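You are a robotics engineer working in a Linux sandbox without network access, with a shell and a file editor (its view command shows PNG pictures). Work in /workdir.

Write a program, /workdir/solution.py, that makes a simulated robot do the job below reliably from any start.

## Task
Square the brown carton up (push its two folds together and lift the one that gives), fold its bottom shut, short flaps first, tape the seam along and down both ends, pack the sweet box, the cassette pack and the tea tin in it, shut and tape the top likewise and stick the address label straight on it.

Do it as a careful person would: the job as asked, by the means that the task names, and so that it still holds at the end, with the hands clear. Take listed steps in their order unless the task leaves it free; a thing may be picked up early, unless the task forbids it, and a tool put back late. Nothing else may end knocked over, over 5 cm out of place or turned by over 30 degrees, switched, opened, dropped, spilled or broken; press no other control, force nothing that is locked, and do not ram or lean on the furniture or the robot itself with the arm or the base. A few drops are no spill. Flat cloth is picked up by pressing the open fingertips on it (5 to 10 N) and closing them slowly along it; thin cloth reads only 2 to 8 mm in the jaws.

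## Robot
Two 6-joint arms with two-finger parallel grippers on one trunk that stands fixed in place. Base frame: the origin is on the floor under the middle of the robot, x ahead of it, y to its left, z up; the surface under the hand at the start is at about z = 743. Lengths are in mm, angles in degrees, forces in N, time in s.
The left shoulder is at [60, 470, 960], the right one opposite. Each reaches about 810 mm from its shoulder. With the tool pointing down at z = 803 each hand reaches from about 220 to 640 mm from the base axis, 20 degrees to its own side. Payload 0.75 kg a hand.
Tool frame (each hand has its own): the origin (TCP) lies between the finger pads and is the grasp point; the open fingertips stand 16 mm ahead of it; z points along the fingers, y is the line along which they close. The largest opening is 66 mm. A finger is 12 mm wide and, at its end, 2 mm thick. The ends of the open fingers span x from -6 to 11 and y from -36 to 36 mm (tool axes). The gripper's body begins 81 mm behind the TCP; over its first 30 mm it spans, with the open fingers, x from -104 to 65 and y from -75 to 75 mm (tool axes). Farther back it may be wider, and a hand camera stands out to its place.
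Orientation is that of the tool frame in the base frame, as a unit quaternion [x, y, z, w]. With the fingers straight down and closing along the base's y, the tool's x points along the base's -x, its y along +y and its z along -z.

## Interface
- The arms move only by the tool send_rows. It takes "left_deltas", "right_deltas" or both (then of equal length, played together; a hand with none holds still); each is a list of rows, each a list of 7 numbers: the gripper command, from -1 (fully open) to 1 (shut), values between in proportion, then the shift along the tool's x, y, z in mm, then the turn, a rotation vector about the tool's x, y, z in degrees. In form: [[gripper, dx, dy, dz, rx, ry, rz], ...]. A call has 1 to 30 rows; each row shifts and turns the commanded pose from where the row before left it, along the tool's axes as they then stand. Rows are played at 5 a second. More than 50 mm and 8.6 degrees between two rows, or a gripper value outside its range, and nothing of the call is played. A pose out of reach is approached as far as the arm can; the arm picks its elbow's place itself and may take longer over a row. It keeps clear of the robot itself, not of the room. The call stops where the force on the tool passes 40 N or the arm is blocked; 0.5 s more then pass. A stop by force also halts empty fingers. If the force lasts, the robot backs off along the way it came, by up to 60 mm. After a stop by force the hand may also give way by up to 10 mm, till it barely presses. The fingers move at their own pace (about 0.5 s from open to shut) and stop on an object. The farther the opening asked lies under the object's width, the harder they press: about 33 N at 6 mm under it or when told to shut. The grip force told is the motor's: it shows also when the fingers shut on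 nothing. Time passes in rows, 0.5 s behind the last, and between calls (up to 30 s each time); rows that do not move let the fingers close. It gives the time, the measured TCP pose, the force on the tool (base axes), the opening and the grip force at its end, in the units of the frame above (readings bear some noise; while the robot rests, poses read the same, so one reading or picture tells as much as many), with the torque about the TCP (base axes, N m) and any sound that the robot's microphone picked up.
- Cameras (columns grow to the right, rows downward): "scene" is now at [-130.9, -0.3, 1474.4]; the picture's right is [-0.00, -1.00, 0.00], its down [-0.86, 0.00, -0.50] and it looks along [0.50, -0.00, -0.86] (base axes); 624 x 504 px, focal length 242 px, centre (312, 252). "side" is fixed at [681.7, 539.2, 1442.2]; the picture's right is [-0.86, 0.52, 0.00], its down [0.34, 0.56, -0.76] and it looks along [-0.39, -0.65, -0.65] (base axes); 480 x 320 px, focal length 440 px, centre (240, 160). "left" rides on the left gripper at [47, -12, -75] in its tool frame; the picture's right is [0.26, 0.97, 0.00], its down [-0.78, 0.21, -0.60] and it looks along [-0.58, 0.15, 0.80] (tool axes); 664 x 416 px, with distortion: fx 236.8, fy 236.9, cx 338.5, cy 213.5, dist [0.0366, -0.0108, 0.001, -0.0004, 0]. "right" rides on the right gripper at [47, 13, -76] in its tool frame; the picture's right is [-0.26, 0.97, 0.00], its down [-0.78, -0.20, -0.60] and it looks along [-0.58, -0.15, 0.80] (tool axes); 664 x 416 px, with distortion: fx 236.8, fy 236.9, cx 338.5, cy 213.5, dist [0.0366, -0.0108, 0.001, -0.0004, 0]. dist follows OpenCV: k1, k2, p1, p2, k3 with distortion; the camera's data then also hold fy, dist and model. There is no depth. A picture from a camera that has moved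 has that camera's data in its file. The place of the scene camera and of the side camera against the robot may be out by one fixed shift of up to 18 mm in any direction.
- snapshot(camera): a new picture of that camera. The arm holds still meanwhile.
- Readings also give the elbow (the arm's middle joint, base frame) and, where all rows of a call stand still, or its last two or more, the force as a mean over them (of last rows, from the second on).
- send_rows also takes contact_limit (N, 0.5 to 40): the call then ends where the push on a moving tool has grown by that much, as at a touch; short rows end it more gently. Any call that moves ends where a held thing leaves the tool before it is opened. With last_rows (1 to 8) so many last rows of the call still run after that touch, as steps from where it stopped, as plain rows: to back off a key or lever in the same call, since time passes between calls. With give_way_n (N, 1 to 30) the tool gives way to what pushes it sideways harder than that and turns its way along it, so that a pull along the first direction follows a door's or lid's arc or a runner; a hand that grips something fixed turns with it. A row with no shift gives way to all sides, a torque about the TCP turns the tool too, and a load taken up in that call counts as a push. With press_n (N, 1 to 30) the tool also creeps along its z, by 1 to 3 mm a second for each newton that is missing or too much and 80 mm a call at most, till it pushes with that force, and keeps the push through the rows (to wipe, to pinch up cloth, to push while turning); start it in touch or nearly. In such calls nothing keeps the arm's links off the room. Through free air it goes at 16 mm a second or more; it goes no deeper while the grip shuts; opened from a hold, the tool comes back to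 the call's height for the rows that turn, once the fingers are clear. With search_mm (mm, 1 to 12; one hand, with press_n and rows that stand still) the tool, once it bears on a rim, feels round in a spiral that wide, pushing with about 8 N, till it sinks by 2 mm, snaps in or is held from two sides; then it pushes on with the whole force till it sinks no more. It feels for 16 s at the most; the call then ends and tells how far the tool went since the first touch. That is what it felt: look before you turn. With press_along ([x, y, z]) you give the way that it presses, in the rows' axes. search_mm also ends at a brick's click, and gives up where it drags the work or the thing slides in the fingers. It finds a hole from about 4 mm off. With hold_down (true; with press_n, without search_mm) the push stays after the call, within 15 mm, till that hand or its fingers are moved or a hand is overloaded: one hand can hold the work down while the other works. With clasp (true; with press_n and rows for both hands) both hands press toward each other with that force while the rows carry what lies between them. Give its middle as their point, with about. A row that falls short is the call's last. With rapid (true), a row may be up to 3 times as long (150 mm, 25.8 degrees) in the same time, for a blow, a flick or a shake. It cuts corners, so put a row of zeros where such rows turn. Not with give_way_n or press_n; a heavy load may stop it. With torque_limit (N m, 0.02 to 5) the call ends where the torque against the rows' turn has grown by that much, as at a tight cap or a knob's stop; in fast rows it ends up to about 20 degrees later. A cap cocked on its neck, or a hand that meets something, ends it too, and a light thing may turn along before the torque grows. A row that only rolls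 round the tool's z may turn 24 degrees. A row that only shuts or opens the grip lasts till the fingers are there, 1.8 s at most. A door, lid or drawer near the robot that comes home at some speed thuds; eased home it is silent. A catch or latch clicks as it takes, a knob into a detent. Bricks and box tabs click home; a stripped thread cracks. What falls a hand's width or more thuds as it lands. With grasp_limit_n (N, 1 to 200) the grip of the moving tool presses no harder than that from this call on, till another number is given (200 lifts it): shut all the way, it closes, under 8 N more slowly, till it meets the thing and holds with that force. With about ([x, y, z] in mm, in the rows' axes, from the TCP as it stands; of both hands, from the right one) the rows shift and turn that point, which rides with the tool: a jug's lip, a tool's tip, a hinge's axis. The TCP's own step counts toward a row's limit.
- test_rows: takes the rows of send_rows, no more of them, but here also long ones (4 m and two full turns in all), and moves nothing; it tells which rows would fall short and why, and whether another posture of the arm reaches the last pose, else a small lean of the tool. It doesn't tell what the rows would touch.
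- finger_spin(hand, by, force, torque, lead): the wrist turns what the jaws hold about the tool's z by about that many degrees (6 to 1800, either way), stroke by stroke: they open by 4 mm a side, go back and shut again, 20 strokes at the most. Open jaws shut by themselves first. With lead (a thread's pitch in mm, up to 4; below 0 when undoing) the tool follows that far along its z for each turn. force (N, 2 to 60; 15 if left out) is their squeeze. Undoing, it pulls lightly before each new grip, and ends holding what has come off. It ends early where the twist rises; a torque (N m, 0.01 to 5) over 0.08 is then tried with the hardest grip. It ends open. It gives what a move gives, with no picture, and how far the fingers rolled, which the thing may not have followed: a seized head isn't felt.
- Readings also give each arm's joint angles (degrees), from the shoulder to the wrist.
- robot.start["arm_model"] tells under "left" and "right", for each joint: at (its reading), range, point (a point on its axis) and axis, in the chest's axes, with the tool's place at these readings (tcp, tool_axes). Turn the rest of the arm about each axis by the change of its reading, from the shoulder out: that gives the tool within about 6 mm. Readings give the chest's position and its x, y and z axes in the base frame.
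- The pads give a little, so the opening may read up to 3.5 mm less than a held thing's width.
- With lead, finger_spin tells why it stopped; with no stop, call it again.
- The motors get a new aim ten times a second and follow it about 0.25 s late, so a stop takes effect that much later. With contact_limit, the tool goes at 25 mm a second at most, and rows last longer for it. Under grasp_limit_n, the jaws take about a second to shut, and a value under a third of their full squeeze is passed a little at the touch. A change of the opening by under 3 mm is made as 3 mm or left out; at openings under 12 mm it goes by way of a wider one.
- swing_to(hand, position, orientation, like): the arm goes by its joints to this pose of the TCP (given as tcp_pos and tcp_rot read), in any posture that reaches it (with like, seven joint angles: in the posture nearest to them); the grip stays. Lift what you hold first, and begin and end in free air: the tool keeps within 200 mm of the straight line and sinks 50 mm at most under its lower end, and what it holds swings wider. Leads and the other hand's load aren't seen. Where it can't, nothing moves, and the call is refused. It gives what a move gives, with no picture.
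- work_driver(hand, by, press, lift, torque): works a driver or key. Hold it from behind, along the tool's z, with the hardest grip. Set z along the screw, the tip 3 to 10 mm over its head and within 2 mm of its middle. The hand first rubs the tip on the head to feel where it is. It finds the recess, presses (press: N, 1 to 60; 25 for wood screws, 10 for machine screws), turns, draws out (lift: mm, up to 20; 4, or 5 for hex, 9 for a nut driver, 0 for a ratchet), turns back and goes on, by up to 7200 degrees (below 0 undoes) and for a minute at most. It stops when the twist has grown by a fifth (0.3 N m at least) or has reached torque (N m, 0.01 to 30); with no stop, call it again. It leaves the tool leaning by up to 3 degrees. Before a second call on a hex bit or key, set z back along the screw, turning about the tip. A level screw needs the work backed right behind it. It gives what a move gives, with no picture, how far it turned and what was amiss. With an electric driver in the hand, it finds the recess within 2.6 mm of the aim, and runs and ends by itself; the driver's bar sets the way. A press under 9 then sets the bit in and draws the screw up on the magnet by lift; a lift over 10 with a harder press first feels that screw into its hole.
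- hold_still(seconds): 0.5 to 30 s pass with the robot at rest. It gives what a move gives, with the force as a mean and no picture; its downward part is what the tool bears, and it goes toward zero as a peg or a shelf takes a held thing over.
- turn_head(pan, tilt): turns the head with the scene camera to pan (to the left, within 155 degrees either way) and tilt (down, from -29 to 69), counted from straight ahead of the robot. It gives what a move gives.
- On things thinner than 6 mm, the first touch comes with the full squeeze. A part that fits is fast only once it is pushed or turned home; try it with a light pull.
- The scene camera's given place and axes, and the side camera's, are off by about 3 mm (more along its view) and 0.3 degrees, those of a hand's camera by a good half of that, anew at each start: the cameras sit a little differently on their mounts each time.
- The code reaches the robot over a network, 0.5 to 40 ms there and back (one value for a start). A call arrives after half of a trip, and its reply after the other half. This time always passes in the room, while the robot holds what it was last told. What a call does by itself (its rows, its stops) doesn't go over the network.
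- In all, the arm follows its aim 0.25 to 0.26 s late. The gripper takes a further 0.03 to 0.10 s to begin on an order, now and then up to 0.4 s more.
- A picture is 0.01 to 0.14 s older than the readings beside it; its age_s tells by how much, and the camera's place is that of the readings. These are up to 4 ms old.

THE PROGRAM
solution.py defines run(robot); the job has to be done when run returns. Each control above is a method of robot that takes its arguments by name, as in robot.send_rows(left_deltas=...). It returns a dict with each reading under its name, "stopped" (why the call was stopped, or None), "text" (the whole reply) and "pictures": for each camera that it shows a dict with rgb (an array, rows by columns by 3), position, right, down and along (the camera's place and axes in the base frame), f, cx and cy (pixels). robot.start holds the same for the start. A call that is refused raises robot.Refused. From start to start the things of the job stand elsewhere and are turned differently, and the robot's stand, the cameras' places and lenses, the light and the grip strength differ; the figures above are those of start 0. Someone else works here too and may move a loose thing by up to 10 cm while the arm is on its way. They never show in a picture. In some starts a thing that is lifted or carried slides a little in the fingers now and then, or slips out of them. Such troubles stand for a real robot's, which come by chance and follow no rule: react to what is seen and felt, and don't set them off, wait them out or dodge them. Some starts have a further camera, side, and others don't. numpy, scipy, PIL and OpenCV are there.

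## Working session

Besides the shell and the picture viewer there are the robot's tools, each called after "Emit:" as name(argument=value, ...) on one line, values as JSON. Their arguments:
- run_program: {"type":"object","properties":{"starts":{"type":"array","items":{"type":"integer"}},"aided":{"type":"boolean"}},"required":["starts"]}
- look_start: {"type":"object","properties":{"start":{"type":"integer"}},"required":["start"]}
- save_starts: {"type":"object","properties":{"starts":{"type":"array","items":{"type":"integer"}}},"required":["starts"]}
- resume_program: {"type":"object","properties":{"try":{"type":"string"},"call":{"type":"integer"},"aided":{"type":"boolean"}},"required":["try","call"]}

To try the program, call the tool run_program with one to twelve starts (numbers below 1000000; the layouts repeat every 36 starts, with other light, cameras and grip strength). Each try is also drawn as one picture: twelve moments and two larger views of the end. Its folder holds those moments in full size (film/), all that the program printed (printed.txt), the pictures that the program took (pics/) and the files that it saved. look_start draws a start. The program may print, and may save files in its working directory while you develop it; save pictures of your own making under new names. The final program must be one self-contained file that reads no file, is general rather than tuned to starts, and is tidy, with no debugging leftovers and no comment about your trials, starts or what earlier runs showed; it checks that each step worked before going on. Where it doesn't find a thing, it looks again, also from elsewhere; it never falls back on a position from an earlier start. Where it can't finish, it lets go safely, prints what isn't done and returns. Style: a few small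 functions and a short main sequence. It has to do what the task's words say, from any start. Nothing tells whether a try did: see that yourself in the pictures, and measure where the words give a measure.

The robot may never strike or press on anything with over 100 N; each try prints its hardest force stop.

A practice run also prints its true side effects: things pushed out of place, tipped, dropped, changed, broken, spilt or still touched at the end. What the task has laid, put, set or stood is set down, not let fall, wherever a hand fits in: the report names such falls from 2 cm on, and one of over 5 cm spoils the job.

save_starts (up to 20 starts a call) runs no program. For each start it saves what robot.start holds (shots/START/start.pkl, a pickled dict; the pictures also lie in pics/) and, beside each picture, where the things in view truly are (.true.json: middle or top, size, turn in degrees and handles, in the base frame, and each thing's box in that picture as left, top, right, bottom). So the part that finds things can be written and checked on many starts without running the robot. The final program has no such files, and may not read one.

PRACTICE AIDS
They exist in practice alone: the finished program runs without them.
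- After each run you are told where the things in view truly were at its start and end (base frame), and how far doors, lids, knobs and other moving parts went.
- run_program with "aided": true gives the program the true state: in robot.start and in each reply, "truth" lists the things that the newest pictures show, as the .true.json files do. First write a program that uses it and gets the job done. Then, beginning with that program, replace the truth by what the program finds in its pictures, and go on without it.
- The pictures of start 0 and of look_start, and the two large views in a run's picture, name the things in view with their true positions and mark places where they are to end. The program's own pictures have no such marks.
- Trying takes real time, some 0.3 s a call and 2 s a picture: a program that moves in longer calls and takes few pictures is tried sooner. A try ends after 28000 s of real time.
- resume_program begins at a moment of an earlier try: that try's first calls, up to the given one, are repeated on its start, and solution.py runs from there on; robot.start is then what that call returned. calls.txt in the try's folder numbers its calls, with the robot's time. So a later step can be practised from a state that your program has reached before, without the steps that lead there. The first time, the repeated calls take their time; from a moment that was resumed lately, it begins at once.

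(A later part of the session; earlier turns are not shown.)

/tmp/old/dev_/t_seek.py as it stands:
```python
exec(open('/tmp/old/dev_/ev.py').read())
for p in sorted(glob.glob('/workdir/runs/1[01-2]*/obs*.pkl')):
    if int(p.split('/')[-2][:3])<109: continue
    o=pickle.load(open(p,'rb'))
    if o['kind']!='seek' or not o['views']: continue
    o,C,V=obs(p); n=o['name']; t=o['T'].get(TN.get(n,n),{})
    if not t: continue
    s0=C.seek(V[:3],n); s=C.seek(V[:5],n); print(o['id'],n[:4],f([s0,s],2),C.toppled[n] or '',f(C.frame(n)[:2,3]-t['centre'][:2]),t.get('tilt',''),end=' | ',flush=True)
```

```bash
cd /workdir && cat mk; ls dev | tr '\n' ' '; cat dev/ev.py; cat runs/139_start428/pics/513_right.json | head -c 900; echo; cat src/p7_plan.py
```

```text
#!/usr/bin/env python3
# mk [TRUTH=2 VERB=1 STOP=99 DOG=3600 CK=runs/x/ck5.pkl X=extra.py]
import sys,glob,base64,pickle,subprocess
o=dict(TRUTH=0,VERB=0,STOP=99,DOG=4000,CK='',MARK='',FILM='',MAXF=3,EVERY=1,X=''); o.update(a.split('=') for a in sys.argv[1:])
R=lambda f:open(f if f[0]=='/' else '/workdir/'+f).read()
src='\n\n'.join(open(f).read() for f in sorted(glob.glob('/workdir/src/p*.py')))
src+='\n'+R('dev/dog.py').replace('900',str(o['DOG']))+R('dev/shim.py')+R('dev/truth.py')+R('dev/harness.py')
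src+=f"\nTRUTH,VERB,STOP={o['TRUTH']},{o['VERB']},{o['STOP']}\nMARK,FILM,MAXF=[{o['MARK']}],[{o['FILM']}],{o['MAXF']}\nEVERY={o['EVERY']}\nCK=None\n"
if o['CK']:
    b=open(o['CK'],'rb').read(); src+=f"CK=pickle.loads(base64.b64decode({base64.b64encode(b)}))\n"; print('resume at call',pickle.loads(b)['n'])
if o['X']: src+=R(o['X'])
open('/workdir/solution.py','w').write(src); compile(src,'s','exec'); subprocess.run('date')
ba.py bot1.py box1.py cal1.py cal2.py cal3.py dims.pkl dog.py down.py dry.py dry2.py e_1.py e_2.py e_3.py e_4.py e_cal.py e_label_ok.py e_pack_ok.py e_short_ok.py e_sq.py e_sq_ok.py e_sqvar.py e_survey.py e_tape1.py e_tape_ok.py e_thr.py e_top.py ed.py ends.py ev.py gun1.py harness.py idx.py jl.py kin.py lay.py lg.py lib0.py mkst.py mont.py near.py ob.py obm.py off.py ol.py plan_test.py rect.py shim.py st stands.py stiff.py survey_test.py sv.py t_cell.py t_col.py t_col2.py t_drift.py t_flap.py t_flap0.py t_flap1.py t_flap2.py t_fr.py t_held.py t_held2.py t_loc.py t_pass.py t_seek.py t_show.py t_state.py t_sur.py top.py truth.py views.py vis.py x_down.py exec(open('/workdir/dev/sv.py').read())
import copy
def obs(p):
    if not p.endswith('pkl'): r,n=p.split('/'); p=glob.glob(f'/workdir/runs/{r.replace("_","_start")}/obs{int(n):03d}.pkl')[0]
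    o=pickle.load(open(p,'rb')); o['id']=p.split('/')[-2].replace('start','')+'/'+str(int(p[-7:-4]))
    if o['kind']=='survey': return o,None,None
    C=cell(0); b=copy.deepcopy(o['before']); C.state.update(b.pop('state')); C.__dict__.update(b); C.toppled={k:v if isinstance(v,tuple) else (90,0) if v and k in GOODS else None for k,v in C.toppled.items()}
    if 'lower' in b:
        C.flipped=b['lower']>0; C.taped=o['step'] in(11,20,21) or o['step']==12 and not C.flipped
        if C.taped or C.flipped: C.state['square'][0]=90
    if o['kind']=='held': o['loads'][o['hand']]=(o['name'],GUN_HELD if o['name']=='tape gun' else o['grip'])
    for h,(n,g) in o['loads'].items(): C.arms[h].load=load_of(n,g) if n else NO_LOAD
    V=[View(c,dict(p,rgb=cv2.imdecode(p['rgb'],1)),j,w) for c,p,j,w in o['views']]
    for h in SIDE: C.arms[h].joints=V[0].joints[h]; C.arms[h].opening=V[0].widths[h]
    return o,C,V
def allobs(pat,kind,names=None):
    for p in sorted(glob.glob(f'/workdir/runs/{pat}*/obs*.pkl')):
        o=pickle.load(open(p,'rb'))
        if o['kind']==kind and (not names or o['name'] in names) and len(o['true']): yield obs(p)
def errs(C,o): return {k:C.state[k]-v for k,v in o['true'].items()}
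def why(C,hand,paths,parts,load=NO_LOAD,top=4):
    out=[]
    for i,path in enumerate(paths):
        k,Q=C.arms.rate(hand,path,parts,load); aims=[a for l in path.values() for a in l]; m,r=arm_balls(hand,Q,max(a.width or 0 for a in aims),load.balls); D=distance(m,parts)-r-5
        L=np.minimum(Q-LOWEST,HIGHEST-Q); c={f'q{L.min(0).argmin()+1}@{L.min(1).argmin()}/{len(Q)}':L.min(),f'ball{D.min(0).argmin()}{f(m.reshape(-1,3)[D.argmin()])}':D.min()/2,'low':(m[...,2]-r)[:,:BODY_BALLS].min()-C.state['table'][3],'swing':(90-abs(np.diff(Q[:,3],prepend=Q[0,3])).max())/5,'q5~0':abs(Q[:,4]).min()-5}
        out.append((k,f'#{i}:'+' '.join(f'{n}={v:.0f}' for n,v in c.items() if v<6)))
    return ' | '.join(s for k,s in sorted(out,reverse=True)[:top])
def layout(s):
    C=cell(s); S=pickle.load(open(f'/workdir/dev/st/L{s}.pkl','rb')); C.state.update(S); C.wood=BROWN; return C
{"position": [230.1, -480.1, 1110.3], "right": [0.4596, 0.8699, 0.1793], "down": [0.4493, -0.4018, 0.7979], "along": [0.7661, -0.2862, -0.5754], "f": 236.8, "cx": 338.5, "cy": 213.5, "fy": 236.9, "dist": [0.0366, -0.0108, 0.001, -0.0004, 0], "model": "radial", "age_s": 0.033}
# ---------------------------------------------------------------- where to work


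def lattice(low, high):
    return np.array(list(itertools.product(*(np.linspace(a, b, int((b - a) / 45) + 2) for a, b in zip(low, high)))))


# The room that the carton takes up when flat, while it is squared and rolled, when it stands, and with its flaps spread.
FLAT_ROOM = lattice((-112, -129, 0), (262, 129, 8))
SQUARING_ROOM = np.vstack([lattice((-112, -129, 0), (200, 129, 160)), lattice((200, -129, 0), (255, 129, 50)),
                           apply(pose(X * -112, rot(Y * -45)), lattice((0, -129, 0), (0, 129, 155))), lattice((-END, -151, 120), (END, 151, 260))])
STANDING_ROOM = lattice((-END, -FLANK, 0), (END, FLANK, 260))
SPREAD_ROOM = lattice((-END, -155, 98), (END, 155, 150))
SHELF = np.array([(55, -85), (55, 80), (-50, 0)])      # the goods wait on the robot's plate, where both arms reach
SHELVED = block(pose(UP * PLATE_TOP), (-125, -105, 0), (110, 100, 70))
LIFTING_REACH = 690                                    # farther from its shoulder, an arm is too weak for the tape gun
ASIDE = ("table", "carton", *GOODS)


def places_near(place, x, y, turns):
    """Places round the given one, the nearest first."""
    shifts = [shift + UP * turned for shift in grid(x, y, 25) for turned in turns]
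    return [place[:3] + shift for shift in sorted(shifts, key=lambda shift: norm(shift * (1, 1, 4)))]


def best_place(places, ratings):
    """The place whose worst rating is best, and that rating. Early places need not be as good as late ones."""
    best = -20, places[0]
    for i, place in enumerate(places):
        needed, worst = best[0] + 0.5, 99
        for rating in ratings(place):
            worst = min(worst, rating)
            if worst < needed:
                break
        else:
            best = worst, place
        if best[0] > (3 if i == 0 else 6 - i / 80):
            break
    return best


class Plan:
    """Where the tape gun and the label's feeder are to be, where the carton is squared and rolled, and where it is packed and taped."""

    def __init__(self, cell):
        self.cell, self.home, plans = cell, {name: cell.state[name] for name in ("tape gun", "feeder")}, []
        for back, aside in itertools.product((0, 34), (0, 60, 150)):
            cell.state.update(self.home, feeder=cell.place(cell.spot(self.home["feeder"]) @ pose(Y * back)))
            rating, gun = best_place(places_near(self.home["tape gun"][:3] - Y * aside, 250, 25 if aside else 150, range(-30, 46, 15)), self.gun_ratings)
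            cell.state["tape gun"] = np.array([*gun, 0])
            squaring, self.square = best_place(places_near(np.array([380, -130, -90]), 125, 150, range(-14, 22, 7)), self.square_ratings)
            taping, tape = best_place(places_near(np.array([410, -110, -40]), 125, 175, range(-20, 31, 10)), self.tape_ratings)
            plans.append((min(rating, squaring, taping), gun, cell.state["feeder"], self.square, tape))
            if plans[-1][0] > 1.5:
                break
        cell.state.update({name: place.copy() for name, place in self.home.items()})
        self.rating, self.gun, self.feeder, self.square, self.tape = max(plans, key=first)

    def rate(self, hand, paths, but=ASIDE, load=NO_LOAD, shelved=True):
        return self.cell.arms.choose(hand, paths, [SHELVED] * shelved + self.cell.obstacles(*but), load)[0]

    def clearance(self, room, poses, overhang, but=ASIDE):
        """Rates how freely something gets through these poses on the table."""
        points = apply(dense(poses, 40, 10), room)
        parts = [part for part in self.cell.obstacles(*but) if part is not PLATE or room is not FLAT_ROOM]
        parts.append(block(self.cell.frame("feeder") @ OFFERED, (-30, -45, -45), (30, 45, 0)))
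        beyond = distance(points[:, room[:, 2] == 0] - UP * 12, self.cell.parts("table")).max(1)
        gaps = np.minimum(distance(points, parts).min(1) - 8, overhang - beyond) / 2
        return gaps[-1] if gaps.min() > gaps[0] - 1 else gaps.min()

    def gun_ratings(self, place):
        home, G, but = self.cell.frame("tape gun"), self.cell.spot(place), ("table", "tape gun", *GOODS)
        yield (LIFTING_REACH - norm(place[:2] - SHOULDER["right"][:2])) / 4
        yield self.rate("right", [{"at": [Aim(G @ GUN_GRIP, width=56)]}], but)
        if steps(home, G, 1, 1) > 1:
            yield self.clearance(np.vstack([lattice((-153, -28, 0), (-20, -7, 43)), lattice((-20, -55, 0), (153, 55, 55))]), [home, G], 20, but)
            yield self.rate("right", shove_paths(home, G), but)

    def square_ratings(self, place):
        start, F = self.cell.spot(self.cell.state["carton"]), self.cell.spot(place)
        legs = drag_legs(start, F)
        yield min(self.clearance(SQUARING_ROOM, [F], 90), self.clearance(STANDING_ROOM, [F], 25))
        yield self.clearance(FLAT_ROOM, [start, *[end for *_, end in legs]], 85) + 4
        for hand in SIDE:
            yield self.rate(hand, tuck_paths(raised(F, STAND), hand, 0))
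            yield self.rate(hand, roll_paths(raised(F, STAND), F, True, hand))
            yield self.rate(hand, roll_paths(F @ pose((20, 0, FLANK), rot(X * 90)), F, False, hand))
            yield self.rate(hand, square_paths(F, hand))
        yield min(self.rate(hand, drag_paths(*ends, hand, len(hands) == 1)) for hands, *ends in legs for hand in hands)

    def tape_ratings(self, place):
        start, F = self.cell.spot(self.square), self.cell.spot(place)
        B, low = raised(F, STAND), raised(F, LID)
        yield self.clearance(STANDING_ROOM, [start, F], 25)
        yield self.clearance(np.vstack([STANDING_ROOM, SPREAD_ROOM]), [F], 25)
        for T, turned in itertools.product((B, low), (-4, 4)):
            yield self.rate("right", [tape_path(T @ turn(UP * turned), GUN_HELD)], (*ASIDE, "tape gun"), load_of("tape gun", GUN_HELD), T is B)
        for hand in SIDE:
            yield min(self.rate(hand, fold_paths(B, hand, np.zeros(4))), self.rate(hand, fold_paths(low, hand, np.array([-60, 90, 40, 90]))))
            yield min(self.rate(hand, shut_paths(low, hand, [-60] * 4)), self.rate(hand, flare_paths(low, hand, 0)))
            yield self.rate(hand, slide_paths([raised(start, LID), low], hand))
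        yield min(self.rate("left", [hold_path(T)]) for T in (B, low))
        for name in GOODS:
            yield self.rate("right", (pack_path(low, name, grip) for grip in packing_grips(name)))

    def labelling(self, B):
        """The best way to label the carton at B: its rating, the grip, the hands that lay and press, and the label's pose on it."""
        arms, parts = self.cell.arms, self.cell.obstacles("table", "carton")
        box, low_box = (block(B, (-END, -FLANK, -LID), (END, FLANK, top)) for top in (LID, LID - 16))
        places = [pose((0, 36 * side, LID), rot(UP * turned)) for side in (-1, 1) for turned in (-90, 90)]

        def rated(R, hands):
            peeling = arms.rate(hands[0], peel_path(self.cell.frame("feeder"), R), [box, *self.cell.obstacles(*ASIDE, "feeder")])[0]
            laying, L = max(((arms.rate(hands[0], lay_path(B @ L, R), [low_box, *parts])[0], L) for L in places), key=first)
            pressing = arms.choose(hands[1], smooth_paths(B @ L), parts)[0] if min(peeling, laying) > -6 else -6
            return min(peeling, laying, pressing), R, hands, L

        return best_of(itertools.starmap(rated, itertools.product(label_grips(), itertools.permutations(SIDE))), 4)

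    def label_ratings(self, place):
        start, F = self.cell.spot(self.cell.state["carton"]), self.cell.spot(place)
        if steps(start, F, 1, 1) > 1:
            yield self.clearance(STANDING_ROOM, [start, F], 10)
            yield min(self.rate(hand, slide_paths([raised(start, LID), raised(F, LID)], hand)) for hand in SIDE)
        yield 3 * self.labelling(raised(F, LID))[0]

    def label_place(self):
        return best_place(places_near(self.cell.state["carton"], 50, 225, [0])[::2], self.label_ratings)[1]
```

```bash
cd /workdir && grep -n -A12 "^def glance_paths" src/p6_ways.py; cat src/p3_vision.py
```

```text
249:def glance_paths(place, azimuth):
250-    """Look at a place from some way off."""
251-    for lean, turned in itertools.product((30, 10, 50, -15), (0, -25, 25)):
252-        yield {"at": [touch(pose(), place, pointing(azimuth + turned, lean), width=66, point=UP * 190)]}
253-
254-
255-# Where each of the goods is to stand in the carton (x, y, turn) and how the hand fits in with it (azimuth, lean).
256-PACKING = {"sweet box": (-25, 21, 8, [(0, 0)]), "cassette pack": (-30, -30, 8, [(0, 0)]), "tea tin": (72, -22, 0, [(0, 28), (180, -36)])}
257-
258-
259-def goods_grip(name, azimuth, lean, off_centre=0):
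260-    """A low thing is held by the very fingertips, to keep the gripper's body high."""
261-    length, width, height = GOODS[name]
# ---------------------------------------------------------------- matching shapes to pictures


class View:
    """A picture, with the arms' readings at that moment."""

    def __init__(self, camera, picture, joints, widths):
        self.camera, self.picture, self.joints, self.widths = camera, picture, joints, widths
        self.rgb = np.ascontiguousarray(picture["rgb"], np.uint8)
        self.told = pose(picture["position"], axes(picture["along"], picture["right"]))
        self.mask = None

    def place(self, state):
        """Where the camera truly is."""
        error = state[self.camera + " camera"]
        if self.camera == "scene":
            return pose(self.told[:3, 3] + error[:3], rot(error[3:]) @ self.told[:3, :3])
        hand, q = self.camera, self.joints[self.camera]
        return forward(hand, q + state[hand]) @ inv(forward(hand, q)) @ self.told @ pose(error[:3], rot(error[3:]))

    def pixels(self, points):
        """The pixels of points given in the camera's axes."""
        c, z = self.picture, np.maximum(points[..., 2], 1.0)
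        x, y = points[..., 0] / z, points[..., 1] / z
        if c.get("dist") is not None:
            r = np.minimum(x * x + y * y, 3.0)
            bulge = 1 + c["dist"][0] * r + c["dist"][1] * r * r
            x, y = x * bulge + c["dist"][3] * r, y * bulge + c["dist"][2] * r
        return np.clip(np.stack([c["cx"] + c["f"] * x, c["cy"] + c.get("fy", c["f"]) * y], -1) - 0.5, -9000, 9000)

    def project(self, state, points):
        return self.pixels(apply(inv(self.place(state)), points))

    @functools.lru_cache(36)
    def blurred(self, sigma):
        return cv2.GaussianBlur(np.sqrt(self.rgb.astype(np.float32) + 10) / 6, (0, 0), sigma)

    def clear(self, state):
        """The mask of the pixels that no arm hides."""
        if self.mask is not None:
            return self.mask
        mask = np.zeros(self.rgb.shape[:2], np.uint8)
        mask[2:-2, 2:-2] = 1
        for hand in SIDE:
            q = self.joints[hand] + state[hand]
            hulls = [apply(forward(hand, q), finger_points(self.widths[hand], side)) for side in (1, -1)]
            if hand != self.camera:
                hulls += [apply(part.T, CORNERS * part.half) for part in arm_parts(hand, q)]
            for hull in hulls:
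                hull = apply(inv(self.place(state)), hull)
                if hull[:, 2].min() > 5:
                    cv2.fillConvexPoly(mask, cv2.convexHull(self.pixels(hull).astype(np.int32)), 0)
        self.mask = cv2.erode(mask, np.ones((3, 3) if self.camera == "scene" else (15, 15), np.uint8))
        return self.mask


def sample(image, uv):
    flat = uv.reshape(-1, 2).astype(np.float32)
    grid = np.resize(flat, (len(flat) // 1000 + 1, 1000, 2))
    values = cv2.remap(image, grid, None, cv2.INTER_LINEAR, borderMode=cv2.BORDER_REPLICATE)
    return values.reshape(-1, *image.shape[2:])[:len(flat)].reshape(uv.shape[:-1] + image.shape[2:])


def hidden(eye, points, parts):
    """Which of the points lie behind one of the parts."""
    rays = np.ascontiguousarray((points.reshape(-1, 3) - eye).T, np.float32)
    result, lengths = np.zeros(rays.shape[1], bool), norm(rays.T)
    for part in (part for part in parts if part.half.min() > 0.3):
        way, R, half = (np.float32(v) for v in (part.T[:3, 3] - eye, part.T[:3, :3].T, part.half - 0.3))
        near = np.flatnonzero(way @ rays > lengths * np.sqrt(way @ way - half @ half)) if norm(way) > norm(half) + 1 else slice(None)
        slope = 1 / (R @ rays[:, near] + 1e-9)
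        middle, reach = (R @ way)[:, None] * slope, half[:, None] * np.abs(slope)
        enter, leave = (middle - reach).max(0), (middle + reach).min(0)
        result[near] |= (enter < leave) & (enter > 0) & (enter < 1)
    return result.reshape(points.shape[:-1])


def seen_strokes(view, state, parts, others=(), pixels=10, masked=True):
    """Short pieces of the parts' edges that are in sight: the part of each, and its ends on that part."""
    eye, edges = view.place(state)[:3, 3], np.concatenate([part.edges / part.half for part in parts])
    owners = np.repeat(range(len(parts)), [len(part.edges) for part in parts])
    world = stroke_ends(parts, owners, edges)
    away, length = norm(world.mean(1) - eye), norm(world[:, 1] - world[:, 0])
    size = np.maximum(np.minimum(12, away / 15), pixels * away / view.picture["f"])
    counts = np.maximum(np.round(length / size), 1).astype(int) * (length > 6)
    edge = np.repeat(range(len(edges)), counts)
    cuts = np.add.outer(np.arange(len(edge)) - (np.cumsum(counts) - counts)[edge], (0, 1)) / counts[edge, None]
    owners, ends = owners[edge], edges[edge, :1] + cuts[..., None] * np.diff(edges, axis=1)[edge]
    world = stroke_ends(parts, owners, ends)
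    local = apply(inv(view.place(state)), world)
    uv = view.pixels(local)
    keep = (local[..., 2].min(1) > 15) & (norm(uv[:, 1] - uv[:, 0]) > 2) & ~hidden(eye, world.mean(1), [*parts, *others])
    if masked:
        keep &= sample(view.clear(state), uv).all(1)
    return owners[keep], ends[keep]


def stroke_ends(parts, owners, ends):
    T = np.array([part.T * (*part.half, 1) for part in parts])[owners]
    return np.einsum("nij,nkj->nki", T[:, :3, :3], ends) + T[:, None, :3, 3]


def across(uv, count=5):
    """Points along strokes given by their ends, and the strokes' normals."""
    way = uv[..., 1, :] - uv[..., 0, :]
    points = uv[..., 0, :] + np.multiply.outer(np.linspace(0.1, 0.9, count), way)
    return points, way[..., ::-1] * (1, -1) / (norm(way)[..., None] + 1e-6)


def edge_score(view, uv, sigma):
    """For each stroke, how clearly (0 to 1) the picture has an edge along it."""
    points, normal = across(uv, 3)
    reach, image = normal * (0.5 + sigma), view.blurred(sigma)
    steps = sample(image, points + reach) - sample(image, points - reach)
    mean = steps.mean(0)
    strength = np.maximum(norm(mean) - 0.8 * norm(steps - mean).mean(0), 0)
    return strength / (strength + 0.08)


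def likeness(view, uv, colour):
    """How like the colour (0 to 1) these pixels are, in any light."""
    seen, colour = (6 * sample(view.blurred(0.7), uv)) ** 2, np.add(colour, 10)
    light = norm(seen) / norm(colour)
    return np.exp(-(acos(seen @ unit(colour) / norm(seen)) / 9) ** 2 - np.log(light) ** 2 / 0.6)


def find_edges(view, uv, reach):
    """For each stroke the nearest clear edge: a point on it, its normal and a weight."""
    points, normal = across(uv, 7)
    offsets = np.arange(-reach - 1.5, reach + 1.6, 0.5)
    profile = sample(view.blurred(0.7), points[:, :, None] + offsets[:, None] * normal[:, None]).mean(0)
    slope, offsets = norm(profile[:, 2:] ** 2 - profile[:, :-2] ** 2), offsets[2:-2]
    slope /= 2 * profile.mean((1, 2))[:, None]
    before, peak, after = slope[:, :-2], slope[:, 1:-1], slope[:, 2:]
    merit = ((peak >= before) & (peak > after)) * peak / (peak + 0.06) * np.exp(-0.7 * (offsets / reach) ** 2)
    pick = np.arange(len(uv)), merit.argmax(1)
    fine = 0.25 * (after[pick] - before[pick]) / (np.abs(2 * peak[pick] - before[pick] - after[pick]) + 1e-6)
    weight = np.clip((peak[pick] - 0.015) / 0.04, 0, 1) * (merit[pick] > 0)
    return uv.mean(1) + normal * (offsets[pick[1]] + np.clip(fine, -1, 1))[:, None], normal, weight


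def fit_edges(views, state, shape, priors, others=(), reaches=(4, 3, 2, 1.5)):
    """Adjust the entries of state named in priors (mean, spread) till shape() lies on the pictures' edges.

    Gives, for each view, the share of the strokes that met an edge."""
    slots = [(name, i) for name, (_, spread) in priors.items() for i in np.flatnonzero(spread)]
    mean, spread = (np.array([priors[name][k][i] for name, i in slots], float) for k in (0, 1))
    for reach in reaches:
        parts = shape()
        strokes = [seen_strokes(view, state, parts, others) for view in views]
        found = [find_edges(view, view.project(state, stroke_ends(parts, *s)), reach)
                 for view, s in zip(views, strokes)]

        def misses():
            now = shape()
            return np.concatenate([((view.project(state, stroke_ends(now, *s)).mean(1) - f[0]) * f[1]).sum(1)
                                   for view, s, f in zip(views, strokes, found)])

        miss, weight, columns = misses(), np.concatenate([f[2] for f in found]), []
        for name, i in slots:
            state[name][i] += 0.02
            columns.append((misses() - miss) / 0.02)
            state[name][i] -= 0.02
        J, step = np.array(columns).T, np.zeros(len(slots))
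        pull = (np.array([state[name][i] for name, i in slots]) - mean) / spread**2
        for scale in np.geomspace(reach, 0.25 * reach, 6):
            w = weight / (1 + ((miss + J @ step) / scale) ** 2) ** 2
            step = -np.linalg.solve(J.T @ (J * w[:, None]) + np.diag(spread**-2.0), J.T @ (w * miss) + pull)
        for (name, i), change in zip(slots, step):
            state[name][i] += change
    met = np.split(weight * (np.abs(miss + J @ step) < 1), np.cumsum([len(f[2]) for f in found])[:-1])
    return np.array([m.sum() / (len(m) + 3) for m in met])


def match(view, state, parts, others, shifts, blur):
    """How well (0 to 1) the parts match the picture by edges and colour when they are moved by each of the shifts."""
    def mean_in_sight(values, points):
        seen = ~hidden(view.place(state)[:3, 3], points, others) * sample(view.clear(state), view.project(state, points))
        return (values * seen).sum(1) / (seen.sum(1) + 0.1 * seen.shape[1] + 0.1)

    inside = 0.75 * CORNERS if len(parts) > 1 else np.vstack([CORNERS * (share, 0.75, 0.75) for share in (0.2, 0.5, 0.75, 0.9)])
    spots = [(apply(part.T, inside * part.half) + shifts[:, None], part.colour) for part in parts if part.colour]
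    colours = mean_in_sight(np.hstack([likeness(view, view.project(state, points), colour) for points, colour in spots]),
                            np.hstack([points for points, _ in spots]))
    likely, edges = colours >= 0.75 * colours.max(), np.zeros(len(shifts))
    ends = stroke_ends(parts, *seen_strokes(view, state, parts, (), 9 * blur, masked=False))
    if len(ends):
        ends = ends[::len(ends) // 120 + 1] + shifts[likely, None, None]
        edges[likely] = mean_in_sight(edge_score(view, view.project(state, ends), blur), ends.mean(2))
    return edges * np.sqrt(colours)


def search(score, start, spread, count=300, rounds=6):
    """The best of clouds of trial values that close in on the highest score."""
    random = np.random.default_rng(0)
    mean, cover, best = np.array(start, float), np.diag(np.square(spread, dtype=float)), np.array(start, float)
    for _ in range(rounds):
        trials = np.vstack([best, random.multivariate_normal(mean, cover, count)])
        elite = trials[np.argsort(-score(trials))[:max(8, count // 15)]]
        cover = 0.5 * (elite - mean).T @ (elite - mean) / len(elite) + 0.5 * np.atleast_2d(np.cov(elite.T))
        best, mean = elite[0], elite.mean(0)
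    return best
```

```bash
cd /workdir && cat dev/harness.py | cut -c1-260; cat dev/sv.py | cut -c1-220; cat dev/t_seek.py | cut -c1-260
```

```text
import base64,copy
STAMP=[0]; LOG=[]; VIEWS=[]
def fresh(n0): return {k:t for k,t in R.T.items() if t['n']>n0}
def cstate(C): return dict(state=copy.deepcopy(C.state),**{k:copy.deepcopy(v) for k,v in C.__dict__.items() if k not in('state','arms','robot','views')})
_snap=Cell.snap
def snap(C,c):
    v=_snap(C,c); VIEWS.append((c,dict(v.picture,rgb=cv2.imencode('.jpg',v.rgb,[1,96,cv2.IMWRITE_JPEG_SAMPLING_FACTOR,0x111111])[1]),v.joints,v.widths)); return v
Cell.snap=snap
def loads(C): return {h:(C.arms[h].load.name,C.arms[h].load.grip) for h in SIDE}
def keep(**k): LOG.append(0); pickle.dump(dict(k,views=VIEWS[:],step=STAMP[0],call=R.n,loads=loads(J.cell)),open(f'obs{len(LOG):03d}.pkl','wb')); VIEWS.clear()
_loc,_held,_sur=Cell.locate,Cell.locate_held,Cell.survey
def survey(C):
    _sur(C); keep(kind='survey',T=R.T,after=cstate(C))
    E={n:[(C.state[k]-v)[:3] for k,v in true_state(C,R.T,n).items() if k==n] for n in THINGS}
    print(' dz',f(C.state['table'][3]-R.T['sweet box']['foot_top_z'][0],1),*[n[:4]+f(e) for n,e in E.items() if np.abs(e).max(initial=0)>3.5])
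def locate(C,n,*h,**k):
    n0=R.n; VIEWS.clear(); before=cstate(C); trouble=None; out=None
    try: out=_loc(C,n,*h,**k)
    except Failed as e: trouble=e
    T=fresh(n0); ts=true_state(C,T,n) if T else {}; keep(kind='locate',name=n,kw=k,before=before,after=cstate(C),T=T,true=ts)
    E={k:C.state[k]-v for k,v in ts.items()}; bad=any(abs(e[:2 if n=='tea tin' else 4]).max()>(20 if k=='flaps' else 12) for k,e in E.items() if not(k=='flaps' and C.taped)); mv=norm(C.state[n][:2]-before['state'][n][:2])
    if mv>25: print(f'[o{len(LOG)} {n[:4]} moved {mv:.0f}]',end=' ')
    if VERB or bad or trouble: print(f'  o{len(LOG)}',n[:5],*[f(v[:3] if k==n else v) for k,v in ts.items()],*(['err',*map(f,E.values())] if bad and TRUTH<2 else []),trouble or '')
    if TRUTH>1 or TRUTH and (bad or trouble): C.state.update(ts)
    elif trouble: raise trouble
    return out
def held(C,h):
    n,g=C.arms[h].load[:2]; n0=R.n; VIEWS.clear(); before=cstate(C); _held(C,h); G=C.arms[h].load.grip; T=fresh(n0); t=true_grip(C,T,h,n,G); keep(kind='held',name=n,hand=h,grip=g,got=G,before=before,T=T,true=t)
    p=ROLLER if n=='tape gun' else UP*20; e=apply(inv(G),p)-apply(inv(t),p); d=apply(inv(G),p)-apply(inv(g),p)
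    if norm(e)>9 or norm(d)>12: print(f'  o{len(LOG)} held',n[:5],'slid',f(d),'err',f(e),end=' ')
Cell.locate,Cell.locate_held,Cell.survey=locate,held,survey
_rec=Job.recover
def recover(J,n,h):
    C=J.cell; n0=R.n; VIEWS.clear(); before=cstate(C)
    try: _rec(J,n,h)
    finally: T=fresh(n0); t=T.get(TN.get(n,n),{}); keep(kind='seek',name=n,before=before,T=T,true={}); print(f'  o{len(LOG)} sought',n[:5],f(C.state[n]),C.toppled.get(n),*[t.get(k,'') for k in('centre','yaw','tilt')])
Job.recover=recover
_sk=Cell.seek
def seek(C,V,n): s=_sk(C,V,n); print(f'[seek {s:.2f}',C.toppled[n],end='] '); return s
Cell.seek=seek
_ro=Cell.rolled
def rolled(C,fl):
    n0=R.n; VIEWS.clear(); before=cstate(C); ok=_ro(C,fl); T=fresh(n0); ts=true_state(C,T,'carton'); keep(kind='locate',name='carton',kw={},before=before,after=cstate(C),T=T,true=ts)
    print('r'+f((C.state['carton']-before['state']['carton'])[:3])+'!'*(not ok),end=' '); return ok
Cell.rolled=rolled
_tg=Cell.tape_gaps
def tg(C):
    g=_tg(C)
    if len(g): print('[gaps',len(g),f(g[[0,-1]]-END),end='] ')
    return g
Cell.tape_gaps=tg
_tf=Cell.track_flaps
def tf(C,V,b):
    a=C.state['flaps'].copy(); _tf(C,V,b)
    if np.abs(a-C.state['flaps']).max()>15: print('[flaps',f(a),f(C.state['flaps']),end='] ')
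Cell.track_flaps=tf
_ta=Cell.tucked_angle
def ta(C,k): a=_ta(C,k); print(f't{a}',end=' '); return a
Cell.tucked_angle=ta
def mark(J,*tag):
    x=[R.T.get('left wall',{}).get('now')]; a=J.arms['right']
    if a.load.name=='tape gun':
        g=true_grip(J.cell,R.T,'right','tape gun',a.load.grip); C=J.cell; B=C.spot(true_state(C,fresh(R.n-1),'carton')['carton'])@inv(J.floor())@C.frame('carton'); x=['rol',f(apply(inv(B)@a.tool@inv(g),ROLLER)-UP*LID),R.T['red tape gun']['tilt'],f(g[:3,3]),a.o
    print(' m',*tag,R.n,*[f(R.last[h+'_wrist_force'])+f((J.arms[h].tool-J.arms[h].aim)[:3,3]) for h in SIDE],*x)
Job.mark=mark
_gr=Job.ground
def ground(J,P):
    Q=_gr(J,P); print('g'+f([(Q[h]['feel'][0].T-P[h]['feel'][0].T)[2,3] for h in P]),end=' '); return Q
Job.ground=ground
_lg=Job.let_go
def let_go(J,hs):
    import sys; e=sys.exc_info()[1]; print('FAILED',str(e)[:70],*[fr.name for fr in traceback.extract_tb(e.__traceback__)][1:4]); J.cell.snap('scene'); FAILS.append(0)
    if len(FAILS)>MAXF: raise KeyError('too many failures')
    _lg(J,hs)
Job.let_go=let_go; FAILS=[]
_call=Arms.call; JL=[]
def call(A,c,**k):
    r=_call(A,c,**k)
    for h in SIDE:
        a=A[h]
        if h+'_deltas' in k: JL.append((h,R.n,STAMP[0],a.load.weight,norm(a.force),a.sent,a.joints,a.meant,a.way,False))
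    return r
Arms.call=call
_le=Arms.learn
def learn(A,*hs):
    for h in hs: a=A[h]; JL.append((h,R.n,STAMP[0],a.load.weight,norm(a.force),a.sent,a.joints,a.meant,a.way,True))
    _le(A,*hs)
Arms.learn=learn
_fo=Arms.follow
def follow(A,paths,**legs):
    for k,v in legs.items():
        if STAMP[0] in FILM or k in FILM:
            P={h:p[k] for h,p in paths.items() if k in p}; n=len([*P.values()][0])
            for i in range(0,n,EVERY):
                A.move(v,**{h:p[i:i+EVERY] for h,p in P.items()}); n0=R.n; R.snapshot(camera='side' if SIDECAM else 'scene'); A['right'].load.name or print(*map(f,true_state(J.cell,fresh(n0),'carton').values()),end=''); mark(J,k,i)
            if k=='near': A.learn(*P)
            continue
        _fo(A,paths,**{k:v})
        if STAMP[0] in MARK: mark(J,k)
Arms.follow=follow
_Plan=Plan
def Plan(C):
    global PLAN
    if CK: PLAN=_Plan.__new__(_Plan); PLAN.__dict__.update(CK['plan'],cell=C)
    else: PLAN=_Plan(C); print(f' plan {PLAN.rating:.0f}',f(PLAN.gun),f(PLAN.square),f(PLAN.tape))
    return PLAN
_seq=sequence
def sequence(job):
    global J
    J=job; C=job.cell
    if CK:
        C.state.update(CK['cell'].pop('state')); C.__dict__.update(CK['cell']); job.__dict__.update(CK['job'])
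        for h in SIDE:
            a=job.arms[h]; a.__dict__.update(CK[h]); a.load=Load(*a.load)
    for i,step in enumerate(_seq(job)):
        if CK and i<CK['i']: continue
        if i>=STOP: return
        STAMP[0]=i; print(f'{i}:{step[1].__name__}@{R.n+(CK["n"] if CK else 0)}',end=' ')
        if i: pickle.dump(dict(i=i,n=R.n+(CK['n'] if CK else 0),cell=cstate(C),job={k:v for k,v in job.__dict__.items() if k not in('cell','arms','state')},plan={k:v for k,v in PLAN.__dict__.items() if k!='cell'},**{h:{k:tuple(v) if k=='load' else v for k,v in
        yield step
_run=globals().get('run')
def run(robot):
    global R,SIDECAM
    try: robot.snapshot(camera='side'); SIDECAM=True
    except Exception: SIDECAM=False
    R=Rec(robot); R.n=int(SIDECAM); t0=time.process_time()
    try:
        if _run: _run(R)
        else:
            for what,step,*a in sequence(Job(R)): step(*a)
    except Failed as e: print('FAILED',e,[fr.name for fr in traceback.extract_tb(e.__traceback__)][1:])
    except Exception as e: print(repr(e),[(x.name,x.lineno) for x in traceback.extract_tb(e.__traceback__)][-4:])
    R.snapshot(camera='scene'); SIDECAM and R.snapshot(camera='side'); R.turn_head(pan=150,tilt=0); R.snapshot(camera='scene')
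    pickle.dump(JL,open('joints.pkl','wb')); print('cpu',round(time.process_time()-t0),'t',R.last.get('t'))
import sys; sys.excepthook=lambda t,e,b:print(t.__name__,e,[(x.filename[-12:],x.lineno) for x in __import__("traceback").extract_tb(b,99)][-4:])
import sys,pickle,glob,time
for f in sorted(glob.glob('/workdir/src/p[1-9]*.py')): exec(compile(open(f).read(),f,'exec'))
np.set_printoptions(precision=1,suppress=True,linewidth=200)
def load(s):
    L,T=pickle.load(open(sorted(glob.glob(f'/workdir/runs/07[5-9]_start{s}/log.pkl'))[-1],'rb'))
    return [View(c,dict(p,rgb=cv2.imdecode(p['rgb'],1)),j,w) for c,p,j,w in L],T
def show(view,state,parts,sc=1,crop=None,others=()):
    im=cv2.resize(view.rgb,None,fx=sc,fy=sc,interpolation=cv2.INTER_CUBIC)
    uv=view.project(state,stroke_ends(parts,*seen_strokes(view,state,parts,others)))
    for a,b in (uv+.5)*sc-.5: cv2.line(im,tuple(((a*.7+b*.3)*16).astype(int).tolist()),tuple(((a*.3+b*.7)*16).astype(int).tolist()),(0,255,0),1,cv2.LINE_AA,4)
    return im if crop is None else im[int(crop[1]*sc):int(crop[3]*sc),int(crop[0]*sc):int(crop[2]*sc)]
def sheet(ims,cols,name='a'):
    h,w=max(i.shape[0] for i in ims),max(i.shape[1] for i in ims); W=np.zeros((h*-(-len(ims)//cols),w*cols,3),np.uint8)
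    for k,i in enumerate(ims): W[k//cols*h:k//cols*h+i.shape[0],k%cols*w:k%cols*w+i.shape[1]]=i
    cv2.imwrite(f'/workdir/v/{name}.png',W[...,::-1])
TN={'tape gun':'red tape gun','feeder':'label feeder','carton':'brown carton'}
def tru(T,n):
    t=T.get(TN.get(n,n))
    if t is None: return np.full(3,np.nan)
    return np.array([*(np.array(t['centre']))[:2],t['yaw']])
def err(C,T,n): e=C.state[n][:3]-tru(T,n); e[2]=wrap(e[2],180 if n in GOODS else 360)*(n!='tea tin'); return e
def f(a,d=0): return '('+' '.join(f'{x:.{d}f}' for x in np.ravel(a))+')'
def cell(s):
    class Rb: start=pickle.load(open(f'/workdir/shots/{s%36}/start.pkl','rb'))
    return Cell(Rb)
exec(open('/workdir/dev/ev.py').read())
for p in sorted(glob.glob('/workdir/runs/1[01-2]*/obs*.pkl')):
    if int(p.split('/')[-2][:3])<109: continue
    o=pickle.load(open(p,'rb'))
    if o['kind']!='seek' or not o['views']: continue
    o,C,V=obs(p); n=o['name']; t=o['T'].get(TN.get(n,n),{})
    if not t: continue
    s0=C.seek(V[:3],n); s=C.seek(V[:5],n); print(o['id'],n[:4],f([s0,s],2),C.toppled[n] or '',f(C.frame(n)[:2,3]-t['centre'][:2]),t.get('tilt',''),end=' | ',flush=True)
```

```bash
cd /workdir && cat src/p4_arms.py
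```

```text
# ---------------------------------------------------------------- moving the arms

LAG = np.array([0.15, 0.47, 0.34, 0.14, 0.22, 0.19])    # how far each joint trails its command by friction, when unloaded
GIVE = np.array([0.39, 0.36, 0.2, 0.9, 0.25, 2.5])      # how far each gives way per N m
OWN_WEIGHT = 7.6 * UP, -136 * UP                        # what the arm has to lift of itself, and where in the tool frame
MARGIN = 25                                             # kept round the arms on free ways

# A pose of the tool, the force with which one of its points is to push, and the jaws' opening.
Aim = namedtuple("Aim", "T force point width", defaults=(ZERO, ZERO, None))
# What a hand holds, the tool's pose on it, its weight and, in the tool frame, balls that fill it, its middle and its top.
Load = namedtuple("Load", "name grip weight balls middle top")
NO_LOAD = Load(None, None, 0, np.zeros((0, 4)), ZERO, ZERO)


def load_of(name, grip):
    weight, body = (5, GUN_BALLS) if name == "tape gun" else (1, balls(3, *(CORNERS + UP) * GOODS[name] / 2 + UP * 12 * (CORNERS < 0)))
    return Load(name, grip, weight, np.column_stack([apply(inv(grip), body[:, :3]), body[:, 3]]), apply(inv(grip), (20, 0, 29)), grip[2, :3])


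class Arm:
    """An arm: where it is meant to be, and what its soft joints have to be told for that."""

    def __init__(self, hand, state, reading):
        self.hand, self.state, self.bias, self.load = hand, state, np.zeros(6), NO_LOAD
        self.width, self.exact = reading[hand + "_width"], False
        self.read(reading)
        self.meant, self.sent, self.sent_pose, self.way, self.force = self.joints, self.joints, self.told, np.zeros(6), ZERO

    def read(self, reading):
        self.joints = np.delete(np.array(reading[self.hand + "_joint angles"], float), 2)
        self.opening = reading[self.hand + "_width"]
        self.told = pose(reading[self.hand + "_tcp_pos"], Rotation.from_quat(reading[self.hand + "_tcp_rot"]).as_matrix())

    @property
    def q(self):
        return self.meant + self.state[self.hand]

    @property
    def aim(self):
        return forward(self.hand, self.q)

    @property
    def tool(self):
        """Where the tool truly is."""
        return forward(self.hand, self.joints + self.state[self.hand])

    @property
    def excess(self):
        """How much higher the tool is than it is meant to be."""
        return np.clip((self.tool - self.aim)[2, 3], -9, 9)

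    def posture(self, T):
        """The posture for a pose that is nearest to the present one."""
        options = [self.q + wrap(inverse(self.hand, T[None], bend)[0] - self.q) for bend in (1, -1)]
        return min(options, key=lambda q: norm(q - self.q) - 20 * min(leeway(q), 0))

    def balls(self, postures, width=None):
        return arm_balls(self.hand, postures, self.opening if width is None else width, self.load.balls)

    def command(self, q, force=ZERO, point=ZERO):
        """The joint command that takes the arm on to this posture, pushing with this force."""
        self.way = np.clip(self.way + (q - self.q) * 10, -1, 1)
        self.meant, self.force = q - self.state[self.hand], force
        sag = GIVE * (joint_torques(self.hand, q, *OWN_WEIGHT) + joint_torques(self.hand, q, UP * self.load.weight, self.load.middle))
        push, lag = GIVE * joint_torques(self.hand, q, force, point), (LAG + 0.42 * np.abs(sag)) * self.way
        return np.clip(self.meant + sag + push + lag + self.bias, LOWEST - 4, HIGHEST + 4)

    def line(self, aim, count):
        """Commands and openings for a straight way in so many steps."""
        postures = inverse(self.hand, between(self.aim, aim.T, shares(count)), np.sign(self.q[4]))
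        if leeway(postures) < -8 or np.abs(postures[0] - self.q).max() > 170:
            raise Failed(f"the {self.hand} arm does not reach")
        forces = self.force + np.outer(shares(count), aim.force - self.force)
        widths = np.linspace(self.width, self.width if aim.width is None else aim.width, count + 1)[1:]
        self.width = widths[-1]
        return [(self.command(q, force, aim.point), width) for q, force, width in zip(postures, forces, widths)]

    def row(self, sent, width):
        step = inv(self.sent_pose) @ forward(self.hand, sent)
        self.sent, self.sent_pose = sent, forward(self.hand, sent)
        return [float(v) for v in (np.clip(1 - width / 33, -1, 1), *step[:3, 3], *rotvec(step))]


def rows_needed(hand, a, b):
    return max(steps(forward(hand, a), forward(hand, b), 40, 6.5), int(np.abs(b - a).max() / 12) + 1)


def glide(a, b, step):
    """Postures from one to another, by about so many millimetres."""
    return a + np.outer(shares(int(np.abs((b - a) * [10, 10, 8, 4, 6, 4]).max() / step) + 1), b - a)


def leeway(postures):
    """How near the joints come to their ends. The last degrees of a stretching elbow add little reach."""
    return min(((postures - LOWEST) / (1, 1, 2, 1, 1, 1)).min(), (HIGHEST - postures).min())


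def dense(poses, length, angle):
    return np.concatenate([[poses[0]], *[between(A, B, shares(steps(A, B, length, angle))) for A, B in zip(poses, poses[1:])]])


class Arms:
    """Both arms, with straight moves and free ways round what obstacles() lists."""

    def __init__(self, robot, state, obstacles):
        self.robot, self.state, self.obstacles = robot, state, obstacles
        self.arm = {hand: Arm(hand, state, robot.start) for hand in SIDE}

    def __getitem__(self, hand):
        return self.arm[hand]

    def call(self, control, **arguments):
        """Gives why the call was stopped, where that does no harm."""
        try:
            reading = getattr(self.robot, control)(**arguments)
        except self.robot.Refused as refusal:
            raise Refused(str(refusal)) from None
        trouble = reading["stopped"] or next((key for key in reading if "out of reach" in key), None)
        for arm in self.arm.values():
            arm.read(reading)
            if reading["stopped"] or trouble and arm.hand + "_deltas" in arguments:
                arm.sent, arm.sent_pose, arm.exact = arm.joints, arm.told, False
        emptied = [hand for hand in SIDE if trouble and "the held thing left" in trouble and (f"({hand} hand)" in trouble or hand == arguments.get("hand"))]
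        if trouble and not emptied:
            raise Failed(trouble)
        for hand, arm in self.arm.items():
            if arm.load.name and (hand in emptied or arm.opening < arm.width + 2):
                name, arm.load = arm.load.name, NO_LOAD
                raise Lost(name)
        return trouble

    def play(self, commands, **options):
        """Send the hands' lists of joint commands and openings as rows."""
        moments, last = [], {hand: self[hand].sent for hand in commands}
        for moment in zip(*commands.values()):
            moment = dict(zip(commands, moment))
            count = max(rows_needed(hand, last[hand], sent) for hand, (sent, _) in moment.items())
            moments += [{hand: (last[hand] + share * (sent - last[hand]), width) for hand, (sent, width) in moment.items()}
                        for share in shares(count)]
            last = {hand: sent for hand, (sent, _) in moment.items()}
        for i in range(0, len(moments), 30):
            rows = {hand + "_deltas": [self[hand].row(*m[hand]) for m in moments[i:i + 30]] for hand in commands}
            stop = self.call("send_rows", **rows, **options)
            if stop:
                done = i + int(re.search(r"\d+", stop)[0])
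                return self.play({hand: [m[hand] for m in moments[max(done - 1, 1):]] for hand in commands})

    def move(self, step=30, **paths):
        """Move one hand or both in straight lines, by so many millimetres a row."""
        commands = {hand: [] for hand in paths}
        for moment in zip(*paths.values()):
            count = max(steps(self[hand].aim, aim.T, step, 2 + step / 6) for hand, aim in zip(paths, moment))
            for hand, aim in zip(paths, moment):
                commands[hand] += self[hand].line(aim, count)
        self.play(commands)

    def follow(self, paths, **legs):
        """Run these legs of the hands' paths, each by so many millimetres a row. The leg "near" ends in free air."""
        for leg, step in legs.items():
            moves = {hand: path[leg] for hand, path in paths.items() if leg in path}
            self.move(step, **moves)
            if leg == "near":
                self.learn(*moves)

    def grip(self, hand, width, force=200):
        self[hand].width = width
        self.play({hand: [(self[hand].sent, width)] * 2}, grasp_limit_n=force)

    def ease(self, hand):
        """Stop pushing, and let go of what is pinched."""
        arm = self[hand]
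        if not arm.load.name and arm.width > 10:
            arm.width = max(arm.width, 50)
        self.play({hand: [(arm.command(arm.joints + self.state[hand]), arm.width)]})

    def wait(self, seconds):
        self.call("hold_still", seconds=seconds)

    def learn(self, *hands):
        """In free air: make up from now on for what the joints fall short by."""
        for hand in hands:
            self[hand].bias += 0.2 * np.clip(self[hand].meant - self[hand].joints, -1.5, 1.5)

    def room(self, hand, postures, parts):
        """For each posture and ball of an arm, the distance to the parts and to the other arm."""
        other = self[OTHER[hand]]
        (middles, radii), (places, sizes) = self[hand].balls(postures), other.balls([other.q])
        room = np.minimum(distance(middles, parts), (norm(middles[:, :, None] - places[0]) - sizes).min(2))
        return room - radii, middles

    def rate(self, hand, path, parts, load=NO_LOAD):
        """How well an arm can follow a path (below 0: not at all), and its postures on the way."""
        aims = [aim for leg in path.values() for aim in leg]
        ratings, poses = [], dense([aim.T for aim in aims], 40, 15)
        for bend in (1, -1):
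            postures = inverse(hand, poses, bend)
            rating = min(leeway(postures), 12)
            if rating > -6:
                swing = np.abs(np.diff(postures[:, 3], prepend=postures[0, 3])).max()
                middles, radii = arm_balls(hand, postures, max(aim.width or 0 for aim in aims), load.balls)
                height = (middles[..., 2] - radii)[:, :BODY_BALLS].min() - self.state["table"][3]
                rating = min(rating, (distance(middles, parts) - radii - 5).min() / 2, height, (90 - swing) / 5, np.abs(postures[:, 4]).min() - 5)
            ratings.append((rating - np.abs(postures[:, 3]).max() / 100, postures))
        return max(ratings, key=first)

    def choose(self, hand, paths, parts, load=NO_LOAD):
        """The best of some paths, earlier ones being liked better: its rating, the postures on it and the path."""
        return best_of((*self.rate(hand, path, parts, load), path) for path in paths)

    def route(self, hand, goal):
        """Postures through which an arm gets to the goal without touching anything."""
        arm, parts, random = self[hand], self.obstacles(), np.random.default_rng(0)
        end_room, end_places = self.room(hand, np.array([arm.q, goal]), parts)

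        def clear(a, b, margin):
            postures = glide(a, b, 25)
            room, places = self.room(hand, postures, parts)
            needed = np.where(norm(places[:, None] - end_places) < 130, end_room - 4, margin).min(1)
            tops = forward(hand, postures)[:, 2, :3] @ arm.load.top
            return (room >= np.minimum(needed, margin)).all() and tops.min() > -0.25

        if clear(arm.q, goal, MARGIN):
            return [goal]
        for margin in (MARGIN, MARGIN / 3):
            shifts = [UP * 70, UP * 150, UP * 250, *random.normal((-40, 0, 130), 90, (8, 3))]
            outs, ins = ([end, *[q for q in (shifted(hand, end, s) for s in shifts) if clear(end, q, margin)]]
                         for end in (arm.q, goal))
            ways = [[a, b] for a in outs for b in ins]
            for _ in range(150):
                a, b = random.choice(outs), random.choice(ins)
                ways.append([a, np.clip(random.normal((a + b) / 2 - [0, 20, 0, 0, 0, 0], 25), LOWEST, HIGHEST), b])
            for way in sorted(ways, key=lambda way: norm(np.diff([arm.q, *way, goal], axis=0)).sum()):
                if all(clear(a, b, margin) for a, b in zip(way, way[1:])):
                    return [*way, goal]
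        raise Failed(f"the {hand} arm finds no free way")

    def jump(self, hand, sent):
        """Go to a nearby command by the joints. Unlike rows this gets through a straight wrist, and leaves no doubt where the command is."""
        arm, T = self[hand], forward(hand, sent)
        try:
            self.call("swing_to", hand=hand, position=T[:3, 3].tolist(), like=np.insert(sent, 2, 0).tolist(),
                      orientation=Rotation.from_matrix(T[:3, :3]).as_quat().tolist())
            arm.sent, arm.sent_pose, arm.exact = sent, T, True
        except Refused:
            self.play({hand: [(sent, arm.width)]})

    def swing(self, hand, goals, step=40):
        """Move an arm through some postures."""
        arm, rows = self[hand], []
        for a, b in zip([arm.q, *goals], goals):
            commands = [(arm.command(q), arm.width) for q in glide(a, b, step)]
            for straight, group in itertools.groupby(commands, lambda command: abs(command[0][4]) < 10):
                if straight:
                    self.play({hand: rows})
                    rows = []
                    for sent, _ in list(group)[::-8][::-1]:
                        self.jump(hand, sent)
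                else:
                    rows += group
        self.play({hand: rows})

    def travel(self, hand, goal, width=None):
        """Take an arm to a posture by a free way."""
        arm = self[hand]
        if width is not None and width < arm.width:
            self.grip(hand, width)
        self.swing(hand, self.route(hand, goal), 25 if arm.load.weight else 40)
        if not arm.exact:
            self.jump(hand, arm.sent)
        self.learn(hand)
        if width is not None and width > arm.width:
            self.grip(hand, width)
```

```bash
cd /workdir && ./mk TRUTH=0 MAXF=8 DOG=1500
```

```text
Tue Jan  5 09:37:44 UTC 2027
```

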